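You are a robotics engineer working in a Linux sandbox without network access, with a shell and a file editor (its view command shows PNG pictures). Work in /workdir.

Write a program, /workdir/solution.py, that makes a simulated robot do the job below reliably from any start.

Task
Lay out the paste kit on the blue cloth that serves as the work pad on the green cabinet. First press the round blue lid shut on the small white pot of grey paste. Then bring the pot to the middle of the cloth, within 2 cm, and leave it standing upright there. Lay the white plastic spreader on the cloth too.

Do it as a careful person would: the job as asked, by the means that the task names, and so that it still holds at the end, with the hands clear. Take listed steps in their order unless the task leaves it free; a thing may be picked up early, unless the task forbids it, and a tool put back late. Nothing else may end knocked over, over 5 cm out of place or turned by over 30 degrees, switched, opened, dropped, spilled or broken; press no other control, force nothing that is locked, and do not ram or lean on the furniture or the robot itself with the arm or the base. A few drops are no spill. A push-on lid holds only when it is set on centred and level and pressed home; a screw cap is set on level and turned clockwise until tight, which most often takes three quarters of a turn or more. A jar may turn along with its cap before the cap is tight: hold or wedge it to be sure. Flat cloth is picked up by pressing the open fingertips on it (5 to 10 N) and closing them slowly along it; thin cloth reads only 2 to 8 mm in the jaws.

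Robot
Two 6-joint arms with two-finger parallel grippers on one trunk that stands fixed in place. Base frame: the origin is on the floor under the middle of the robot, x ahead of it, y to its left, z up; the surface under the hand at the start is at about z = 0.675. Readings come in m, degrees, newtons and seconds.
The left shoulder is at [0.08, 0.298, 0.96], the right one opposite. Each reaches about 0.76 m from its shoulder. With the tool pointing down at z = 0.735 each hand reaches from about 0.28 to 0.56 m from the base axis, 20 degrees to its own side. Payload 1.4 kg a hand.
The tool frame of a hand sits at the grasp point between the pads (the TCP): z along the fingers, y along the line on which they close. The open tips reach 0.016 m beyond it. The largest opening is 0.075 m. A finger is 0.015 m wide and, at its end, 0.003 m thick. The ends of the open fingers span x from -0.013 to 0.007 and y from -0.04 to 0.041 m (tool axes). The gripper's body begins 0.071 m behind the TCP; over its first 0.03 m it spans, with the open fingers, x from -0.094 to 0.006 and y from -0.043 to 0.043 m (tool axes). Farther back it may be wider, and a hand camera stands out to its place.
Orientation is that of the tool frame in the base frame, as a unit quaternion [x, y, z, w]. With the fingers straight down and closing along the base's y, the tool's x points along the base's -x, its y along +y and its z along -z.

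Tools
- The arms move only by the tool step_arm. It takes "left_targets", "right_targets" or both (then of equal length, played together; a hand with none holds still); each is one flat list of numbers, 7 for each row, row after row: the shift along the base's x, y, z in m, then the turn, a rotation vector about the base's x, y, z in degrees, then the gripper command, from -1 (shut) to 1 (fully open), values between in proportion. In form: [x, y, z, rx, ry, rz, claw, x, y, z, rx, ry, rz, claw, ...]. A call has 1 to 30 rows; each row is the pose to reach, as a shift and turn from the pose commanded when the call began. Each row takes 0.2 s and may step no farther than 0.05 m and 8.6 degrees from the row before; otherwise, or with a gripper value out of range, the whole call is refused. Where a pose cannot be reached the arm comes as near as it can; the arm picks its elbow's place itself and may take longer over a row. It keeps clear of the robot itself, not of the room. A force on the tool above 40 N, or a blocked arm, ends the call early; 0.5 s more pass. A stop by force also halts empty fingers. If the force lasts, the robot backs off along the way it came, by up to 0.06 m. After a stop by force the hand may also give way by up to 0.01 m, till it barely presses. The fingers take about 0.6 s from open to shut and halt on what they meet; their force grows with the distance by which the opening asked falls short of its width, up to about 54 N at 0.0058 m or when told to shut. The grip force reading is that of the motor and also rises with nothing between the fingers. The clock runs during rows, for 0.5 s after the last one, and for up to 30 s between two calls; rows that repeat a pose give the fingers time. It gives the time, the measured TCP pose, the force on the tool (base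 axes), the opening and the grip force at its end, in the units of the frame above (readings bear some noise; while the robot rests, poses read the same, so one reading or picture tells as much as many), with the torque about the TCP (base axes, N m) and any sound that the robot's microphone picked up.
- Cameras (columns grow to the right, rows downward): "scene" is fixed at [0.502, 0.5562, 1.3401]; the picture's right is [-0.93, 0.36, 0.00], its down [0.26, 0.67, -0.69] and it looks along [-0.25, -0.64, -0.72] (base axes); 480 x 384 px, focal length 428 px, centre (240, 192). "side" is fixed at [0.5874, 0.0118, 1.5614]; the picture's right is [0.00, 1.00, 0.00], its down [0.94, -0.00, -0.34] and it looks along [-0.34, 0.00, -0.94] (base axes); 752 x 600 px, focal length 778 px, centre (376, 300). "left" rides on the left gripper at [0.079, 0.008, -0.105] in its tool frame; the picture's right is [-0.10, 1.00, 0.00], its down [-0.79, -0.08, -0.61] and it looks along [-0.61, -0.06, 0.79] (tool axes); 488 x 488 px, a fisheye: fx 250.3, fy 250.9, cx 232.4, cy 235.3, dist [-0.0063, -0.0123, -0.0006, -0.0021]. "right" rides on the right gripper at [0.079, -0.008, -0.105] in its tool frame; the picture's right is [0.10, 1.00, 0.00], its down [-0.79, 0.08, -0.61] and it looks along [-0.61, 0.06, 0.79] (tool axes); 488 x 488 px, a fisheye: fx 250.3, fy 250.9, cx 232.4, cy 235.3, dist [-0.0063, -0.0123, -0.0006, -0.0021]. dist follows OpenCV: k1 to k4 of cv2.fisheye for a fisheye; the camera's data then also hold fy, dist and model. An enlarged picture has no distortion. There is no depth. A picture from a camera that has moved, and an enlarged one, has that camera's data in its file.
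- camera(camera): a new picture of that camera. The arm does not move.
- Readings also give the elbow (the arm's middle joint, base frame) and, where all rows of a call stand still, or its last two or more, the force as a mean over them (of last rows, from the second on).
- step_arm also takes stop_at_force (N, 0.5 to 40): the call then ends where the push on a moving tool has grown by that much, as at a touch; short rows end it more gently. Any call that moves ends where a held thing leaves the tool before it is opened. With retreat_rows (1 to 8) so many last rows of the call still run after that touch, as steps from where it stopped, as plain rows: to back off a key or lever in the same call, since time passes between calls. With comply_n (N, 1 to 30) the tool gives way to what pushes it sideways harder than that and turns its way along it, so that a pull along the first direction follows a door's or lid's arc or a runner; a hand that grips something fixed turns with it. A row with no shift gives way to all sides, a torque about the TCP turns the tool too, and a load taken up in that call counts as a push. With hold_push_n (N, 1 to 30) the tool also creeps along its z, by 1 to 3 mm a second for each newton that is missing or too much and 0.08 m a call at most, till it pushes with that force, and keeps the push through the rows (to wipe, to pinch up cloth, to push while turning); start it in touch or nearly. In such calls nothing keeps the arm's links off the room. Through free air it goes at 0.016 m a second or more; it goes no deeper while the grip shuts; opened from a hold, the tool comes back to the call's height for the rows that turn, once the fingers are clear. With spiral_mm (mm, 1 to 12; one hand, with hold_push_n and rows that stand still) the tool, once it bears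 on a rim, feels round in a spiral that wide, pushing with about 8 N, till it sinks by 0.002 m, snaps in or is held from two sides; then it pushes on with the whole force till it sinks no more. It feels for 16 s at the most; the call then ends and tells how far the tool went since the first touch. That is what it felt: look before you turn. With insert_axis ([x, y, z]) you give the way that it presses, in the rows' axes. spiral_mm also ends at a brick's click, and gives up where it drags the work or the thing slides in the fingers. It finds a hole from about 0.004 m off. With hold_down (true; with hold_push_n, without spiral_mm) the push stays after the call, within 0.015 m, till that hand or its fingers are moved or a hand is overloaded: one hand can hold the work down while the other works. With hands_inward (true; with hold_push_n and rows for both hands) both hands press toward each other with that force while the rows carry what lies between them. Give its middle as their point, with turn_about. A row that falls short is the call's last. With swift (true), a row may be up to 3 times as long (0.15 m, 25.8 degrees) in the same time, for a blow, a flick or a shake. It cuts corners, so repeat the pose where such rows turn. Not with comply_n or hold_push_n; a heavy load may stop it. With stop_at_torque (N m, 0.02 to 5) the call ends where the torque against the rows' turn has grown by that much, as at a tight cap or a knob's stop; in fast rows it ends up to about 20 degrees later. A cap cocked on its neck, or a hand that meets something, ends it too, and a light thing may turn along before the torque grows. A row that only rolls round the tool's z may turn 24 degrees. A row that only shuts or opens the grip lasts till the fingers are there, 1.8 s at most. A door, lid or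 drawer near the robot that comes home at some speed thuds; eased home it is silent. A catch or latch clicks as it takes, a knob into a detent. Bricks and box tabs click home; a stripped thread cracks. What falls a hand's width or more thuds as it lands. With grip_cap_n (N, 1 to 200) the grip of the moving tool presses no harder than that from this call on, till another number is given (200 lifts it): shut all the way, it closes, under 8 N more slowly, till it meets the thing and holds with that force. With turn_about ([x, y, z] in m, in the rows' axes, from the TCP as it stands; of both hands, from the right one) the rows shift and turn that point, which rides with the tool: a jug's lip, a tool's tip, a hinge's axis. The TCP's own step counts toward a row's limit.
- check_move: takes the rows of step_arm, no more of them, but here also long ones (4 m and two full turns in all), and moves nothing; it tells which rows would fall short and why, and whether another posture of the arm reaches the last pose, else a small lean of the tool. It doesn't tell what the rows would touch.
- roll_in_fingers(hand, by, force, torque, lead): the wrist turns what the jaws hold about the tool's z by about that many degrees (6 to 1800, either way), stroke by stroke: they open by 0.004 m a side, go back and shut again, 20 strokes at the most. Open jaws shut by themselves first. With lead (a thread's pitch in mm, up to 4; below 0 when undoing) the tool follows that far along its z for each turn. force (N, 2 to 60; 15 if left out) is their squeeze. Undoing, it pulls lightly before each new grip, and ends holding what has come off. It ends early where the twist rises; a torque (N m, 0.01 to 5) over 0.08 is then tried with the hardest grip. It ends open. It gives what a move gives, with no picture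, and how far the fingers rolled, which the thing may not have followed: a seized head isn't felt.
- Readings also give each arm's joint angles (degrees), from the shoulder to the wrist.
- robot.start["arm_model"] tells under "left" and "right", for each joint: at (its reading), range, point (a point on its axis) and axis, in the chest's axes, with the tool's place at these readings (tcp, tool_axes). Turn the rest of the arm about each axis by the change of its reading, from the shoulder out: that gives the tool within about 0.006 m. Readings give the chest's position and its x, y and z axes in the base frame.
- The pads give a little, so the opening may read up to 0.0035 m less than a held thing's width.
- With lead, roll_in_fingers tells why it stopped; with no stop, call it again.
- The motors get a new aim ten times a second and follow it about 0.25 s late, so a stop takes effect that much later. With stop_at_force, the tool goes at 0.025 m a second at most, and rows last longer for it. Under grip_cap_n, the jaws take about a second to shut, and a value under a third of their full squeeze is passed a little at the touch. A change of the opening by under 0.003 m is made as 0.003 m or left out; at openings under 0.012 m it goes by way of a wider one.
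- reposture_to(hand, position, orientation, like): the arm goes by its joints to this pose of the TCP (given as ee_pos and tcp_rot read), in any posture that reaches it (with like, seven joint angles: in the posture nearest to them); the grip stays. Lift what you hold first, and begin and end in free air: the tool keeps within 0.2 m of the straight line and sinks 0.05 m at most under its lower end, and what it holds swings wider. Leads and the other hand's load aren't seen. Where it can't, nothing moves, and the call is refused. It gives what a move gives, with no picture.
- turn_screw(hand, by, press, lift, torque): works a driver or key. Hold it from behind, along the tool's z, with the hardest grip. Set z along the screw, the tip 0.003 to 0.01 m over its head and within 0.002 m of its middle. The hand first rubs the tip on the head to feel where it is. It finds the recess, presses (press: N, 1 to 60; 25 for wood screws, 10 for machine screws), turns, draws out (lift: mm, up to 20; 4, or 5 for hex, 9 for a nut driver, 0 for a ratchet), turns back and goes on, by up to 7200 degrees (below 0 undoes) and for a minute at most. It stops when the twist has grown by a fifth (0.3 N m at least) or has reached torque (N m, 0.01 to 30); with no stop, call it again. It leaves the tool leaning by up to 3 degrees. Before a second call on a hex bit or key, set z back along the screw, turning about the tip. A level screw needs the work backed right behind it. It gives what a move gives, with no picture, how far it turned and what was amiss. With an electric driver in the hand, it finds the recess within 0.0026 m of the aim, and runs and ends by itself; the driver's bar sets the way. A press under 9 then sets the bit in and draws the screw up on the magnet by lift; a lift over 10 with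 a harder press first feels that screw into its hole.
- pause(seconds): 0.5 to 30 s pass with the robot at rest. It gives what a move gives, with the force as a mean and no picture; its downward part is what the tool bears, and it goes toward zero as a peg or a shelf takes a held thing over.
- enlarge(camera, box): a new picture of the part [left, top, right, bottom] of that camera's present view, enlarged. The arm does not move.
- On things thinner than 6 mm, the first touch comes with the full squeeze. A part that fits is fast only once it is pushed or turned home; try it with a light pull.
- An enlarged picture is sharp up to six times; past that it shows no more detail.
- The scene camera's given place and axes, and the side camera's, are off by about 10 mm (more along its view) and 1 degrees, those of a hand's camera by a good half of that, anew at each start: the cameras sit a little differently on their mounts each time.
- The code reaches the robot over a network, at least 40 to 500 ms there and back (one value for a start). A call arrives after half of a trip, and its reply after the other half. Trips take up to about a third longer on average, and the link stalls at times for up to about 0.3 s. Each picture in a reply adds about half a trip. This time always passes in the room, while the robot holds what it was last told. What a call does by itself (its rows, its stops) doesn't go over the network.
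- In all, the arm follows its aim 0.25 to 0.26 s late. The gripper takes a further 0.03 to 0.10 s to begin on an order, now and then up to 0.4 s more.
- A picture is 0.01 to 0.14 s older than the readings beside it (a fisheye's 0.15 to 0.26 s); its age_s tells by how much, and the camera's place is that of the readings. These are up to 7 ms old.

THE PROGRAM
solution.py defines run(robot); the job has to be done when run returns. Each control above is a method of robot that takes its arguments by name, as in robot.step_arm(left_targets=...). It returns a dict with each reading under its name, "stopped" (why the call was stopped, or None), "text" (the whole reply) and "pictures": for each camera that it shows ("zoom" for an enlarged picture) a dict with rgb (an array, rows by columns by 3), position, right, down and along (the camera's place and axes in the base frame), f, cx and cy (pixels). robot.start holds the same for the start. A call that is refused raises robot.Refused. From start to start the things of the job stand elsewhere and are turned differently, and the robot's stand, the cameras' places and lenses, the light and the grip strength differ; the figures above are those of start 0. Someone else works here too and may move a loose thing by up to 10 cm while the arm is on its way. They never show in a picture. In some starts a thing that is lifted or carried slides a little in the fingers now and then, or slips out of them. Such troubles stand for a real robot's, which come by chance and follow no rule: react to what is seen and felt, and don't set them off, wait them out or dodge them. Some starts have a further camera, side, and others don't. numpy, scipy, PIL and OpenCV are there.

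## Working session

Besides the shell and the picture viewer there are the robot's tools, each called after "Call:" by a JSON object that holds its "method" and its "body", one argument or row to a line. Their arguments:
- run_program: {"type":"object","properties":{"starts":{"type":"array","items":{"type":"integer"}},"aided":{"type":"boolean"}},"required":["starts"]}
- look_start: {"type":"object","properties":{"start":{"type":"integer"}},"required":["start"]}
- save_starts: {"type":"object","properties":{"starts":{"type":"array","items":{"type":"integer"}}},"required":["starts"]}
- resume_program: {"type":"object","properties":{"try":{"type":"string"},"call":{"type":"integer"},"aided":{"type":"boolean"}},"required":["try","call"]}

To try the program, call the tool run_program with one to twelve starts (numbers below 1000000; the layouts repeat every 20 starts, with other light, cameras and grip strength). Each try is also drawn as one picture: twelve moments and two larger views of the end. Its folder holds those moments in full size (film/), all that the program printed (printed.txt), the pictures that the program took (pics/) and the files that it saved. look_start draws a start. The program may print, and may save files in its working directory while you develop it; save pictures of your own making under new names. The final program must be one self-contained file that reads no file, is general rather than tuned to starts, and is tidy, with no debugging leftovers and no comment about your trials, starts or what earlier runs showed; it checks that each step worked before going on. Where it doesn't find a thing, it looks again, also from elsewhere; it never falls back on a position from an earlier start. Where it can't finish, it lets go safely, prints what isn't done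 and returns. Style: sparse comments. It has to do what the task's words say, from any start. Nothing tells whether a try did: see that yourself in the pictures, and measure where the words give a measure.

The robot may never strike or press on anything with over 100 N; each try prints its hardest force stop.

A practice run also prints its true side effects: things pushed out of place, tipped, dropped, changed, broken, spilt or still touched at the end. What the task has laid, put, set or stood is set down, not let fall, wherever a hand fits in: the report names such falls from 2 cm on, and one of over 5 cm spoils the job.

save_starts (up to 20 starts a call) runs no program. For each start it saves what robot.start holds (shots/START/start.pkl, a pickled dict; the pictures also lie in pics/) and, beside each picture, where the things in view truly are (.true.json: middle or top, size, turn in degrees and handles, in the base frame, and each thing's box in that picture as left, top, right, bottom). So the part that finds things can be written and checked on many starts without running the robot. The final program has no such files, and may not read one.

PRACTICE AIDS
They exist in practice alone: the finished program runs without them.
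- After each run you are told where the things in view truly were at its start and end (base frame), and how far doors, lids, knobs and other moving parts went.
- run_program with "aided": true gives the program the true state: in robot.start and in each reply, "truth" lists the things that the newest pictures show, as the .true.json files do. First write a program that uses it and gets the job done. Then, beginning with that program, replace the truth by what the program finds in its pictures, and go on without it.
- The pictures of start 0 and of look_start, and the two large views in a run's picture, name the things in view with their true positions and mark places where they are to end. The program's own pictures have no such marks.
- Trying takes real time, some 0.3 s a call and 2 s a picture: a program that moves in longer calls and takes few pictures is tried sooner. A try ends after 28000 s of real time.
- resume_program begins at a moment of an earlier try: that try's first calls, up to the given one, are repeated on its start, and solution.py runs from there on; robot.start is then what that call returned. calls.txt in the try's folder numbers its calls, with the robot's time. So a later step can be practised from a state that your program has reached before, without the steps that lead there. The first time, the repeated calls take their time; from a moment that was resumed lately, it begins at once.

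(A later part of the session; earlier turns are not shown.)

```bash
cd /workdir && ls && wc -l src/*.py && cat src/a_vision.py
```

```text
brief.py
build.py
ex2.py
ex3.py
ex4.py
exlib.py
kin.py
kinlib.py
lag.py
mont.py
pics
rep.py
runs
shots
solution.py
src
src_v1
src_v2
start0
stats.py
summ.py
t1.py
t10.py
t11.py
t12.py
t13.py
t2.py
t3.py
t4.py
t5.py
t6.py
t7.py
t8.py
t9.py
v
vis0.py
  363 src/a_vision.py
  303 src/b_arm.py
  454 src/c_job.py
   82 src/z_dev.py
 1202 total
"""Press the lid on the paste pot, stand the pot on the middle of the cloth, lay the spreader by it."""
import contextlib
import itertools
from collections import namedtuple

import cv2
import numpy as np
from scipy import ndimage
from scipy.spatial.transform import Rotation

UP = np.array([0.0, 0.0, 1.0])
TABLE = 0.675
CLOTH_SIDE, CLOTH_THICK = 0.32, 0.004
SPREADER_LENGTH = 0.105

Cylinder = namedtuple("Cylinder", "colour radius bottom top")
LID = Cylinder("blue", 0.0245, 0.0, 0.010)
POT = Cylinder("white", 0.022, 0.0, 0.020)
LID_HOME = Cylinder("blue", LID.radius, 0.013, 0.023)
POT_BELOW_LID = Cylinder("white", POT.radius, 0.0, 0.010)
SHAPES = {"lid": [LID], "pot": [POT], "shut pot": [POT_BELOW_LID, LID_HOME]}
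FOOT, BACK_RIM, FRONT_RIM, FLANK = range(4)

Round = namedtuple("Round", "base axis")
Stick = namedtuple("Stick", "middle along on_cloth")
Cloth = namedtuple("Cloth", "middle axes weight")


class Trouble(Exception):
    """A step did not work out."""


def unit(v):
    return v / np.maximum(np.linalg.norm(v, axis=-1, keepdims=True), 1e-12)


def flat(v):
    return np.asarray(v, float) * [1, 1, 0]


def span(v):
    return float(np.linalg.norm(flat(v)))


def heading(v):
    return float(np.degrees(np.arctan2(v[1], v[0])))


def level_vector(degrees):
    return np.array([np.cos(np.radians(degrees)), np.sin(np.radians(degrees)), 0.0])


def turn(axis, degrees):
    return Rotation.from_rotvec(np.asarray(axis) * np.radians(degrees)).as_matrix()


def rotvec(matrix):
    return Rotation.from_matrix(matrix).as_rotvec()


def angle(a, b):
    return float(np.degrees(np.arccos(np.clip(unit(a) @ unit(b), -1, 1))))


def upright(axis):
    """The smallest rotation that makes this axis vertical."""
    return turn(unit(np.cross(axis, UP)), angle(axis, UP))


def grid(centre, reach, step):
    xs, ys = (np.arange(c - r, c + r, step) for c, r in zip(centre, np.broadcast_to(reach, 2)))
    return np.stack(np.meshgrid(xs, ys, [centre[2]], indexing="ij"), -1)[:, :, 0]


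def worktop(z, step):
    return grid([0.5, 0.0, z], (0.36, 0.56), step)


# ---------------------------------------------------------------- pictures

class View:
    """A picture with its camera model; `table` is the worktop's height in the camera's frame."""

    def __init__(self, picture, light=150.0):
        self.rgb = np.asarray(picture["rgb"], np.float32)
        self.pos = np.array(picture["position"], float)
        axes = np.array([picture[k] for k in ("right", "down", "along")], float)
        self.axes = Rotation.from_matrix(axes).as_matrix()
        self.focal = np.array([picture["f"], picture.get("fy", picture["f"])])
        self.centre = np.array([picture["cx"], picture["cy"]])
        self.dist = np.array(picture["dist"]) if picture.get("model") == "fisheye" else None
        self.table = TABLE
        green = self.rgb[is_green(self.rgb), 1]
        self.light = float(np.median(green)) if green.size > 5000 else light

    def project(self, points):
        q = (np.asarray(points) - self.pos) @ self.axes.T
        if self.dist is None:
            return q[..., :2] / np.maximum(q[..., 2:], 1e-3) * self.focal + self.centre
        off = np.minimum(np.arctan2(np.linalg.norm(q[..., :2], axis=-1, keepdims=True), q[..., 2:]), 1.45)
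        bent = off * np.polyval(np.r_[self.dist[::-1], 1.0], off * off)
        return unit(q[..., :2]) * bent * self.focal + self.centre

    def at_pixels(self, pixels):
        rows, columns = pixels[..., 1] - 0.5, pixels[..., 0] - 0.5
        return np.stack([ndimage.map_coordinates(self.rgb[..., k], [rows, columns], order=1)
                         for k in range(3)], -1)

    def at(self, points):
        return self.at_pixels(self.project(points))

    def is_white(self, rgb, least=0.45):
        r, g, b = np.moveaxis(rgb, -1, 0)
        return (g > least * self.light) & (r > 0.72 * g) & (r < 1.25 * g) & (b > 0.62 * g) & (b < 1.25 * g)


def is_green(rgb):
    r, g, b = np.moveaxis(rgb, -1, 0)
    return (g > 35) & (r < 0.78 * g) & (b < 0.6 * g)


def is_blue(rgb):
    r, g, b = np.moveaxis(rgb, -1, 0)
    return (b > 45) & (b > 1.15 * g) & (b > 1.55 * r)


def cyan(rgb):
    """What tells the lid's blue from the cloth's."""
    return rgb[..., 1] - 0.7 * rgb[..., 0]


def is_ground(rgb):
    return is_green(rgb) | is_blue(rgb)


def find_round(view, name, near=None, reach=0.03):
    """The foot of the lid, the pot or the shut pot, to a few millimetres."""
    shape = SHAPES[name][-1]
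    spots = worktop(view.table, 0.003) if near is None else grid(near, reach, 0.0015)
    spots = spots.reshape(-1, 3)

    def ring(size, height, degrees):
        front = unit(flat(view.pos - spots))[:, None]
        a = np.radians(degrees)[:, None]
        way = front * np.cos(a) + np.cross(UP, front) * np.sin(a)
        return view.at(spots[:, None] + way * size * shape.radius + UP * height)

    if shape.colour == "blue":
        spots = spots[is_blue(ring(0.85, shape.top, np.array([0, 120, 240]))).sum(1) >= 2]
    else:
        spots = spots[view.is_white(ring(1.0, 0.4 * shape.top, np.array([0])), 0.25)[:, 0]]
    if not len(spots):
        return None
    top = ring(0.85 if shape.colour == "blue" else 0.65, shape.top, np.arange(0, 360, 20))
    front, back = np.arange(-90, 91, 20), np.arange(90, 271, 20)
    around = np.hstack([ring(1.2, 0, front), ring(1.2, shape.top, back)])
    if shape.colour == "blue":
        inner, outer = (is_blue(c) * cyan(c) / view.light for c in (top, around))
        shade = inner.mean(1)
        contrast = shade - np.sort(outer, 1)[:, -8:].mean(1)
        score = contrast * (shade > 0.25) * (is_ground(around).mean(1) > 0.5)
        least = 0.08
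    else:
        wall = ring(1.0, 0.2 * shape.top, front[1:-1])
        hidden = is_blue(top) & (near is not None)
        inner = (view.is_white(top) + 0.8 * hidden).mean(1) * view.is_white(wall, 0.25).mean(1)
        score, least = inner * is_ground(around).mean(1), 0.55
    best = score.argmax()
    if score[best] < (least if near is None else least / 2):
        return None
    peak = (score > 0.93 * score[best]) & (np.linalg.norm(spots - spots[best], axis=1) < 0.012)
    return spots[peak].mean(0)


def askew(view, name, foot):
    """Raised and tilted poses in which a round thing would be seen as if it stood at `foot`."""
    height = SHAPES[name][-1].top
    ray = foot + UP * height - view.pos
    axes = [UP] + [unit(UP + 0.5 * level_vector(degrees)) for degrees in range(0, 360, 60)]
    return [Round(view.pos + ray * (1 + lift / ray[2]) - axis * height, axis)
            for lift in (0.009, 0.018) for axis in axes]


def find_room(view, near):
    """The nearest place on the bare worktop with room for the lid and the open fingers."""
    spots = grid([near[0], near[1], view.table], 0.2, 0.004)
    room = 0.004 * ndimage.distance_transform_edt(np.pad(is_green(view.at(spots)), 1))[1:-1, 1:-1]
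    return min(spots[room >= min(room.max(), 0.048)], key=lambda spot: span(spot - near))


def surround(along):
    """Points just beside and beyond a spreader that lies this way, from its middle."""
    half = SPREADER_LENGTH / 2
    beside = [np.linspace(-0.9, 0.9, 7)[:, None] * half * along + s * 0.015 * np.cross(UP, along) for s in (1, -1)]
    return np.vstack(beside + [s * (half + 0.014) * along for s in (1, -1)])


def find_spreader(view, near=None, reach=0.04):
    """The spreader's middle and the direction from its handle to its blade."""
    z = view.table + 0.004
    spots = worktop(z, 0.003) if near is None else grid([near[0], near[1], z], reach, 0.002)
    colours = view.at(spots)
    in_the_open = ndimage.uniform_filter(is_ground(colours).astype(float), 15) > 0.3
    steep = unit(view.pos - spots)[..., 2] > 0.4
    spots = spots[view.is_white(colours, 0.65) & in_the_open & steep]
    if not len(spots):
        return None
    half = SPREADER_LENGTH / 2
    steps = np.linspace(-0.9, 0.9, 13)[:, None] * half
    best = (0.6, None, None)
    for degrees in range(0, 180, 5):
        along = level_vector(degrees)
        body = view.is_white(view.at(spots[:, None] + steps * along), 0.65).mean(1)
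        score = body * is_ground(view.at(spots[:, None] + surround(along))).mean(1)
        if score.max() > best[0]:
            best = (score.max(), spots[score.argmax()], along)
    _, middle, along = best
    if middle is None:
        return None
    for _ in range(2):
        local = grid([0, 0, 0], (half + 0.012, 0.012), 0.0007)
        points = middle + local[..., :1] * along + local[..., 1:2] * np.cross(UP, along)
        points = points[view.is_white(view.at(points), 0.65)]
        centroid = points.mean(0)
        along = np.linalg.svd(points - centroid, full_matrices=False)[2][0]
        middle = centroid + along * np.percentile((points - centroid) @ along, [1, 99]).mean()
    lengthwise = (points - middle) @ along
    blade_ahead = (lengthwise > 0.6 * half).sum() > (lengthwise < -0.6 * half).sum()
    on_cloth = is_blue(view.at(middle + surround(along))).mean() > 0.95
    return Stick(middle - UP * 0.004, along if blade_ahead else -along, on_cloth)


def find_cloth(view):
    """The square that fits the cloth's edges, where they border on the green top."""
    points = worktop(view.table + CLOTH_THICK / 2, 0.002)
    colours = view.at(points)
    labels, count = ndimage.label(ndimage.binary_opening(is_blue(colours), iterations=2))
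    if not count:
        return None
    sizes = np.bincount(labels.ravel())[1:] * 0.002 ** 2
    if sizes.max() < 0.2 * CLOTH_SIDE ** 2:
        return None
    cloth = ndimage.binary_fill_holes(labels == sizes.argmax() + 1)
    edge = cloth & ~ndimage.binary_erosion(cloth) & ndimage.binary_dilation(is_green(colours), iterations=3)
    if edge.sum() < 60:
        return None
    outward = -unit(np.stack(np.gradient(ndimage.gaussian_filter(cloth.astype(float), 3)), -1)[edge])
    yaw = np.degrees(np.angle(((outward @ [1, 1j]) ** 4).sum())) / 4
    axes = np.array([level_vector(yaw), level_vector(yaw + 90)])
    middle, weight = UP * (view.table + CLOTH_THICK), 1.0
    for axis in axes:
        sides = {s: points[edge][outward @ axis[:2] * s > 0.9] @ axis for s in (1, -1)}
        sides = {s: p for s, p in sides.items() if len(p) >= 25}
        if not sides:
            return None
        guesses = [np.mean(np.percentile(p, [20, 50, 80])) - s * CLOTH_SIDE / 2 for s, p in sides.items()]
        if np.ptp(guesses) > 0.2 * CLOTH_SIDE:
            return None
        middle = middle + axis * np.mean(guesses)
        weight *= 1.0 if len(sides) == 2 else 0.3
    return Cloth(middle, axes, weight * min(1.0, edge.sum() / 500))


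def outline(camera, thing, shape):
    """Points on a cylinder's visible edges, their tangents and what kind of edge each lies on."""
    base, axis = thing
    front = unit(np.cross(np.cross(axis, camera - base), axis))
    side = np.cross(axis, front)
    limb = np.arccos(min(shape.radius / max((camera - base) @ front, 1e-6), 0.99))
    near = np.linspace(-limb, limb, 38)[1:-1]
    far = np.linspace(limb, 2 * np.pi - limb, 46)[1:-1]
    flank = np.tile(np.linspace(shape.bottom, shape.top, 8)[1:-1], 2)
    kinds = np.repeat([FOOT, BACK_RIM, FRONT_RIM, FLANK], [len(near), len(far), len(near), len(flank)])
    a = np.r_[near, far, near, np.repeat([limb, -limb], len(flank) // 2)][:, None]
    z = np.r_[np.full(len(near), shape.bottom), np.full(len(far) + len(near), shape.top), flank][:, None]
    out = front * np.cos(a) + side * np.sin(a)
    tangents = np.where(kinds[:, None] == FLANK, axis, np.cross(axis, out))
    return base + axis * z + out * shape.radius, tangents, kinds


def find_edges(view, thing, shape, kinds, reach):
    """Where the picture shows the edges near the outline: pixels, outward normals, and which count."""
    points, tangents, kind = outline(view.pos, thing, shape)
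    pixels = view.project(points)
    along = unit(view.project(points + 1e-4 * tangents) - pixels)
    normals = along[:, ::-1] * [1, -1]
    heights = np.where(kind == FRONT_RIM, shape.top, (shape.top + shape.bottom) / 2)[:, None]
    inward = view.project(thing.base + thing.axis * heights) - pixels
    normals *= -np.sign((inward * normals).sum(1))[:, None]
    steps = np.arange(-reach - 4, reach + 4.1, 0.5)
    lines = pixels[:, None] + normals[:, None] * steps[:, None]
    rgb = np.mean([view.at_pixels(lines + k * along[:, None]) for k in (-1, 0, 1)], 0)
    r, g, b = np.moveaxis(rgb, -1, 0)
    on_blue = is_blue(rgb[:, -1])[:, None]
    if shape.colour == "blue":
        signal = np.where(on_blue, cyan(rgb), b - 0.35 * g - 0.5 * r)
    else:
        signal = np.where(on_blue, r, b - 0.35 * g)
    signal = np.where(kind[:, None] == FRONT_RIM, b, signal)
    drop = -ndimage.gaussian_filter1d(signal, 2.0, axis=1, order=1)
    each, peak = np.arange(len(kind)), drop[:, 8:-8].argmax(1) + 8
    before, top, after = (drop[each, peak + k] for k in (-1, 0, 1))
    offsets = steps[peak] + 0.25 * (before - after) / np.minimum(before - 2 * top + after, -1e-6)
    inside = rgb[each, peak - 6]
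    own = inside[:, 2] > 1.5 * inside[:, 0] if shape.colour == "blue" else ~is_ground(inside)
    wanted = np.isin(kind, kinds)
    found = wanted & own & (top > 1.2) & (top >= before) & (top >= after)
    return pixels + normals * offsets[:, None], normals, found, wanted


def fit_round(view, thing, parts, lean, reaches=(18, 10, 5, 3, 3)):
    """Refine a round thing's pose from its edges; also gives the share of them that agree.

    `parts` pairs each cylinder with the kinds of edge to use, `lean` says how far (rad) the axis may be off.
    """
    first_axis, share = thing.axis, 0.0
    prior = np.diag([30.0, 30.0, 30.0, 1 / lean, 1 / lean]) ** 2
    for reach in reaches:
        edges = [find_edges(view, thing, shape, [k for k in kinds if k != FRONT_RIM or reach <= 5], reach)
                 for shape, kinds in parts]
        pixels, normals, found, wanted = (np.concatenate(column) for column in zip(*edges))
        if found.sum() < 15:
            return thing, 0.0

        def moved(step):
            return Round(thing.base + step[:3], unit(thing.axis + np.r_[step[3:], 0]))

        def misses(step):
            points = np.vstack([outline(view.pos, moved(step), shape)[0] for shape, _ in parts])
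            return ((view.project(points) - pixels) * normals).sum(1)[found]

        for _ in range(4):
            miss = misses(np.zeros(5))
            slopes = np.stack([(misses(step) - miss) / 1e-5 for step in np.eye(5) * 1e-5], 1)
            spread = max(0.4, 1.5 * np.median(np.abs(miss)))
            weighted = slopes.T / (spread ** 2 + (miss / 1.5) ** 2)
            pull = prior @ np.r_[0, 0, 0, (thing.axis - first_axis)[:2]]
            thing = moved(-np.linalg.solve(weighted @ slopes + prior, weighted @ miss + pull))
        share = (np.abs(miss) < 1.0).sum() / wanted.sum()
    return thing, share


def sight_fingertip(view, tip, forward):
    """The direction in which the camera sees the end of the dark finger that should be near `tip`."""
    ray = unit(tip - view.pos)
    ahead = unit(forward - ray * (forward @ ray))
    steps = np.arange(-0.022, 0.022, 0.0002)
    points = tip + steps[:, None, None] * ahead + steps[None, :, None] * np.cross(ray, ahead)
    rgb = cv2.GaussianBlur(view.at(points), (0, 0), 1.0)
    shade = rgb.max(-1)
    own, behind = np.percentile(shade[:20], 12), np.percentile(shade[len(steps) // 4:], 30)
    grey = (shade < 1.9 * rgb.min(-1) + 10) & (rgb[..., 2] - rgb[..., 0] < 0.16 * behind)
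    dark = grey & (shade < min((own + behind) / 2, 1.9 * own))
    labels, _ = ndimage.label(ndimage.binary_opening(dark, iterations=2))
    entering = labels[0][labels[0] > 0]
    if not len(entering):
        return None
    finger = labels == np.bincount(entering).argmax()
    end = np.nonzero(finger.any(1))[0].max()
    if not (30 < end < len(steps) - 8 and 5 < finger[end - 10].sum() < 35 and finger[end - 30].sum() < 50):
        return None
    column = np.nonzero(finger[end - 7:end - 2])[1].mean()
    return unit(points[end, int(round(column))] - view.pos)
```

```bash
cd /workdir && cat src/b_arm.py
```

```text
# ---------------------------------------------------------------- arms

Pose = namedtuple("Pose", "at axes")

OPENING = 0.075
TIP = np.array([0.004, 0.0, 0.015])
LEAST_PITCH, MOST_PITCH = 15, 33
JOINT_PLAY = np.radians([0.13, 0.7, 0.3, 0.3, 0.22, 0.18])
LOW_MARGIN, HIGH_MARGIN = np.radians([[5, 5, 35, 5, 5, 5], [5, 5, 12, 5, 5, 5]])
MOST_LEAD = np.radians([1.0, 2.0, 2.0, 2.0, 1.5, 1.5])
JOINT_STIFFNESS = np.array([80, 80, 80, 10, 10, 10])


def tool_axes(yaw, pitch):
    """Fingers down and pitched toward `yaw`, closing across it."""
    return turn(UP, yaw) @ turn([0, 1, 0], 180 - pitch)


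def shifted(pose, shift):
    return Pose(pose.at + shift, pose.axes)


def in_world(pose, thing):
    return Round(pose.at + pose.axes @ thing.base, pose.axes @ thing.axis)


def in_tool(pose, thing):
    return Round((thing.base - pose.at) @ pose.axes, thing.axis @ pose.axes)


class Chain:
    """An arm's kinematics."""

    def __init__(self, model, chest):
        self.joints = np.linalg.norm(model["axis"], axis=1) > 0.5
        self.zero = np.radians(model["at"])[self.joints]
        self.low, self.high = np.radians(model["range"])[self.joints].T
        self.points = np.array(model["point"])[self.joints] + chest
        self.axes = unit(np.array(model["axis"])[self.joints])
        self.tool = Pose(np.array(model["tcp"]) + chest, Rotation.from_matrix(model["tool_axes"]).as_matrix().T)

    def forward(self, q):
        """The tool's pose and its Jacobian."""
        turns = Rotation.from_rotvec(self.axes * (q - self.zero)[:, None]).as_matrix()
        rotation, shift, axes, points = np.eye(3), np.zeros(3), [], []
        for axis, point, joint_turn in zip(self.axes, self.points, turns):
            axes.append(rotation @ axis)
            points.append(rotation @ point + shift)
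            rotation = rotation @ joint_turn
            shift = points[-1] - rotation @ point
        at = rotation @ self.tool.at + shift
        return Pose(at, rotation @ self.tool.axes), np.hstack([np.cross(axes, at - np.array(points)), axes]).T

    def solve(self, goal, q):
        """Joint angles for a pose, or None."""
        for _ in range(40):
            pose, jacobian = self.forward(q)
            miss = np.r_[goal.at - pose.at, rotvec(goal.axes @ pose.axes.T)]
            if np.abs(miss).max() < 1e-6:
                return q
            step = np.linalg.solve(jacobian.T @ jacobian + 1e-5 * np.eye(6), jacobian.T @ miss)
            q = np.clip(q + step * min(1.0, 0.4 / np.abs(step).max()), self.low, self.high)
        return None


class Arm:
    """One arm with its hand camera. Poses are the readings with the hand's true lean put in."""

    def __init__(self, robot, side):
        self.robot, self.side = robot, side
        self.chain = Chain(robot.start["arm_model"][side], np.array(robot.start["chest position"]))
        self.lean, self.table, self.levelled = np.eye(3), TABLE, False
        self.mount, self.mounts = np.zeros(3), []
        self.play, self.lead = np.zeros(6), np.zeros(6)
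        self.push, self.pushed_at = 0.0, TIP
        self.claw, self.parked = 1.0, False
        self.load, self.load_width, self.snapped = None, None, False
        self.take_in(robot.start)
        self.aim = self.angles
        view = View(robot.start["pictures"][side])
        at, axes = self.read
        self.camera = Pose((view.pos - at) @ axes, view.axes @ axes)
        self.light = view.light
        self.box = [int(v) for v in np.tile(view.project(at + axes @ TIP), 2) + [-105, -130, 105, 80]]

    def take_in(self, reply):
        def value(name):
            return reply[f"{self.side}_{name}"]

        self.read = Pose(np.array(value("ee_pos")), Rotation.from_quat(value("tcp_rot")).as_matrix())
        self.angles = np.radians(value("joint angles"))[self.chain.joints]
        self.width = value("grip_width")
        self.force = np.array(value("wrist_force"))  # dev

    def outward(self, point):
        return unit(flat(point - self.chain.points[0]))

    def distance(self, point):
        return span(point - self.chain.points[0])

    def bearing(self, point):
        return heading(self.outward(point))

    def on_table(self, point):
        return flat(point) + UP * self.table

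    def lean_at(self, point):
        swing = turn(UP, self.bearing(point))
        return swing @ self.lean @ swing.T

    @property
    def pose(self):
        return Pose(self.read.at, self.lean_at(self.read.at) @ self.read.axes)

    @property
    def tip(self):
        return self.pose.at + self.pose.axes @ TIP

    def as_read(self, pose):
        return Pose(pose.at, self.lean_at(pose.at).T @ pose.axes)

    def tip_at(self, point, pitch, yaw=None):
        axes = tool_axes(self.bearing(point) if yaw is None else yaw, pitch)
        return Pose(point - axes @ TIP, axes)

    def reaches(self, pose):
        q = self.chain.solve(self.as_read(pose), self.chain.zero)
        return q is not None and np.all((q > self.chain.low + LOW_MARGIN) & (q < self.chain.high - HIGH_MARGIN))

    def pitch_for(self, *points, most=MOST_PITCH):
        """The least pitch of the hand that reaches all of these points, or else the most."""
        pitches = range(LEAST_PITCH, most, 2)
        return next((p for p in pitches if all(self.reaches(self.tip_at(point, p)) for point in points)), most)

    def toward(self, point, pitch):
        """The point, or as far toward it as the hand gets at this pitch."""
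        steps = (point - self.outward(point) * back for back in np.arange(0, 0.2, 0.005))
        return next((step for step in steps if self.reaches(self.tip_at(step, pitch))), point)

    def follow(self, path, rubbing=True, **options):
        """Play a path of joint angles; a joint that turns is led by the play that its friction takes."""
        while len(path) > 1:
            origin, _ = self.chain.forward(path[0] + self.play)
            rows = []
            for before, q in zip(path, path[1:31]):
                if rubbing:
                    self.play = np.clip(self.play + 8 * (q - before), -JOINT_PLAY, JOINT_PLAY)
                pose, _ = self.chain.forward(q + self.play)
                rows += [*(pose.at - origin.at), *np.degrees(rotvec(pose.axes @ origin.axes.T)), self.claw]
            path = path[30:]
            self.parked = False
            reply = self.robot.step_arm(**{f"{self.side}_targets": [float(v) for v in rows]}, **options)
            self.take_in(reply)
            self.snapped |= any("heard" in line and "snap" in line for line in reply["text"].splitlines())
            if reply["stopped"]:
                self.aim, self.play, self.lead, self.push = self.angles, np.zeros(6), np.zeros(6), 0.0
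            if self.load and self.width < 0.5 * self.load_width:
                name, self.load = self.load, None
                raise Trouble(f"the {name} slipped out of the fingers")
            if reply["stopped"]:
                raise Trouble(reply["stopped"])

    def move(self, goal, pace=0.024, gain=0.5):
        """Go straight to the goal, by `pace` a row, making up for a share (`gain`) of the last miss."""
        if self.push:
            self.press(self.pushed_at, 0.0)
        reached = self.chain.solve(self.read, self.angles)
        lead = self.lead + gain * (self.aim - (self.angles if reached is None else reached))
        lead = np.clip(lead, -MOST_LEAD, MOST_LEAD)
        q, self.lead = self.aim + self.lead - lead, lead
        start, goal = self.chain.forward(q)[0], self.as_read(goal)
        twist = rotvec(goal.axes @ start.axes.T)
        count = int(max(np.linalg.norm(goal.at - start.at), 0.3 * np.linalg.norm(twist)) / pace) + 1
        path = []
        for share in np.linspace(0, 1, count + 1):
            axes = Rotation.from_rotvec(share * twist).as_matrix() @ start.axes
            q = self.chain.solve(Pose(start.at + share * (goal.at - start.at), axes), q)
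            if q is None:
                raise Trouble("the place is out of reach")
            path.append(q)
        self.aim = q
        self.follow(path + [q])

    def settle(self, goal, within=0.0015, pace=0.006):
        """Move, and correct till the hand is there; False if it is held up, and then it stops pushing."""
        leads = []
        for _ in range(5):
            self.move(goal, pace)
            dev.note("  settle", _ + 1, (self.pose.at - goal.at) * 1000, np.degrees(rotvec(self.pose.axes @ goal.axes.T)), "lead", np.degrees(self.lead))  # dev
            leads.append(self.lead)
            if np.linalg.norm(self.pose.at - goal.at) < within:
                return True
        if self.pose.at[2] - goal.at[2] > 0.001:
            self.aim, self.lead = self.aim + self.lead - leads[0], leads[0]
            self.move(Pose(np.r_[goal.at[:2], self.pose.at[2]], goal.axes), pace, gain=0)
            dev.note("  unwound", (self.pose.at - goal.at) * 1000)  # dev
        return False

    def lower(self, goal):
        """Go down to the goal, or a little past it, till something bears the hand; then ease off."""
        for height in np.arange(self.pose.at[2] - goal.at[2] - 0.008, -0.025, -0.004):
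            self.move(shifted(goal, UP * height), 0.003, gain=0)
            rest = self.pose.at[2] - goal.at[2]
            dev.note("  lower", height * 1000, (self.pose.at - goal.at) * 1000)  # dev
            if rest - height > 0.005:
                self.move(shifted(goal, UP * (rest - 0.002)), 0.003, gain=0)
                dev.note("  eased", (self.pose.at - goal.at) * 1000)  # dev
                return
        raise Trouble("nothing was felt under the hand")

    def press(self, point, force):
        """Press straight down at a point of the tool by winding up the soft joints; False if the arm gives out."""
        pose, jacobian = self.chain.forward(self.aim)
        down = -self.lean_at(pose.at).T @ UP
        give = jacobian.T @ np.r_[down, np.cross(pose.axes @ point, down)] / JOINT_STIFFNESS
        forces = np.linspace(self.push, force, int(abs(force - self.push) / 1.5) + 2)
        self.push, self.pushed_at = force, point
        try:
            self.follow([self.aim + give * f for f in forces], rubbing=False)
        except Trouble:
            if not self.load:
                raise
            return False
        return True

    def open(self, width=OPENING):
        self.load, self.claw = None, 2 * min(width / OPENING, 1.0) - 1
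        self.follow([self.angles] * 4)

    def grip(self, name, width, force):
        self.claw = -1.0
        self.follow([self.angles] * 5, grip_cap_n=force)
        dev.note("  grip", self.width)  # dev
        if abs(self.width - width) > 0.006:
            raise Trouble(f"the fingers missed the {name}")
        self.load, self.load_width = name, self.width

    def rise(self, height):
        """Lift the fingertips to this height over the table, if they are lower."""
        if self.push:
            self.press(self.pushed_at, 0.0)
        if self.tip[2] < self.table + height - 0.005:
            self.move(shifted(self.pose, UP * (self.table + height - self.tip[2])), 0.01)

    def stand_off(self, inward=-5, distance=0.26):
        """Hold the empty hand high, swung by so many degrees toward the robot's middle."""
        shoulder = self.chain.points[0]
        self.rise(0.07)
        point = flat(shoulder) + distance * level_vector(-inward * np.sign(shoulder[1])) + UP * (TABLE + 0.24)
        self.move(self.tip_at(point, 0))

    def park(self):
        if not self.parked and not self.load:
            self.stand_off()
            self.parked = True

    def look(self, close=True):
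        if close:
            picture = self.robot.enlarge(camera=self.side, box=self.box)["pictures"]["zoom"]
        else:
            picture = self.robot.camera(camera=self.side)["pictures"][self.side]
        view = View(picture, self.light)
        axes = view.axes.T @ self.camera.axes
        self.read = Pose(view.pos - axes @ self.camera.at, axes)
        self.place(view)
        if close and self.width > 0.06 and self.tip[2] > self.table + 0.03:
            self.sight_fingertips(view)
        return view

    def place(self, view):
        at, axes = self.pose
        view.pos, view.axes = at + axes @ (self.camera.at + self.mount), self.camera.axes @ axes.T
        view.table = self.table

    def sight_fingertips(self, view):
        """Tell where the camera truly sits on the hand from where it sees the open fingers."""
        axes, middle = self.pose.axes, self.tip
        gap = axes[:, 1] * (self.width + 0.003)
        rays = [sight_fingertip(view, middle + s * gap / 2, axes[:, 2]) for s in (1, -1)]
        if any(ray is None for ray in rays):
            dev.note("  tips not seen")  # dev
            return
        pair = np.stack([rays[0], -rays[1]], 1)
        depths = np.linalg.lstsq(pair, gap, rcond=None)[0]
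        dev.note("  tips", (self.mount + (middle - view.pos - depths @ rays / 2) @ axes) * 1000, np.linalg.norm(pair @ depths - gap) * 1000)  # dev
        if np.linalg.norm(pair @ depths - gap) < 0.0025:
            self.mounts.append(self.mount + (middle - view.pos - depths @ rays / 2) @ axes)
            self.mount = np.median(self.mounts, 0)
            self.place(view)

    def level_by(self, thing):
        """Learn the hand's lean and the table's height from a round thing that stands on the table."""
        at, fix = self.pose.at, upright(thing.axis)
        base = at + fix @ (thing.base - at)
        most_tilt, most_step = (2, 0.010) if self.levelled else (12, 0.025)
        if angle(thing.axis, UP) > most_tilt or abs(base[2] - self.table) > most_step:
            return thing
        swing = turn(UP, self.bearing(at))
        self.lean = swing.T @ fix @ swing @ self.lean
        self.table, self.levelled = base[2], True
        return Round(base, UP)
```

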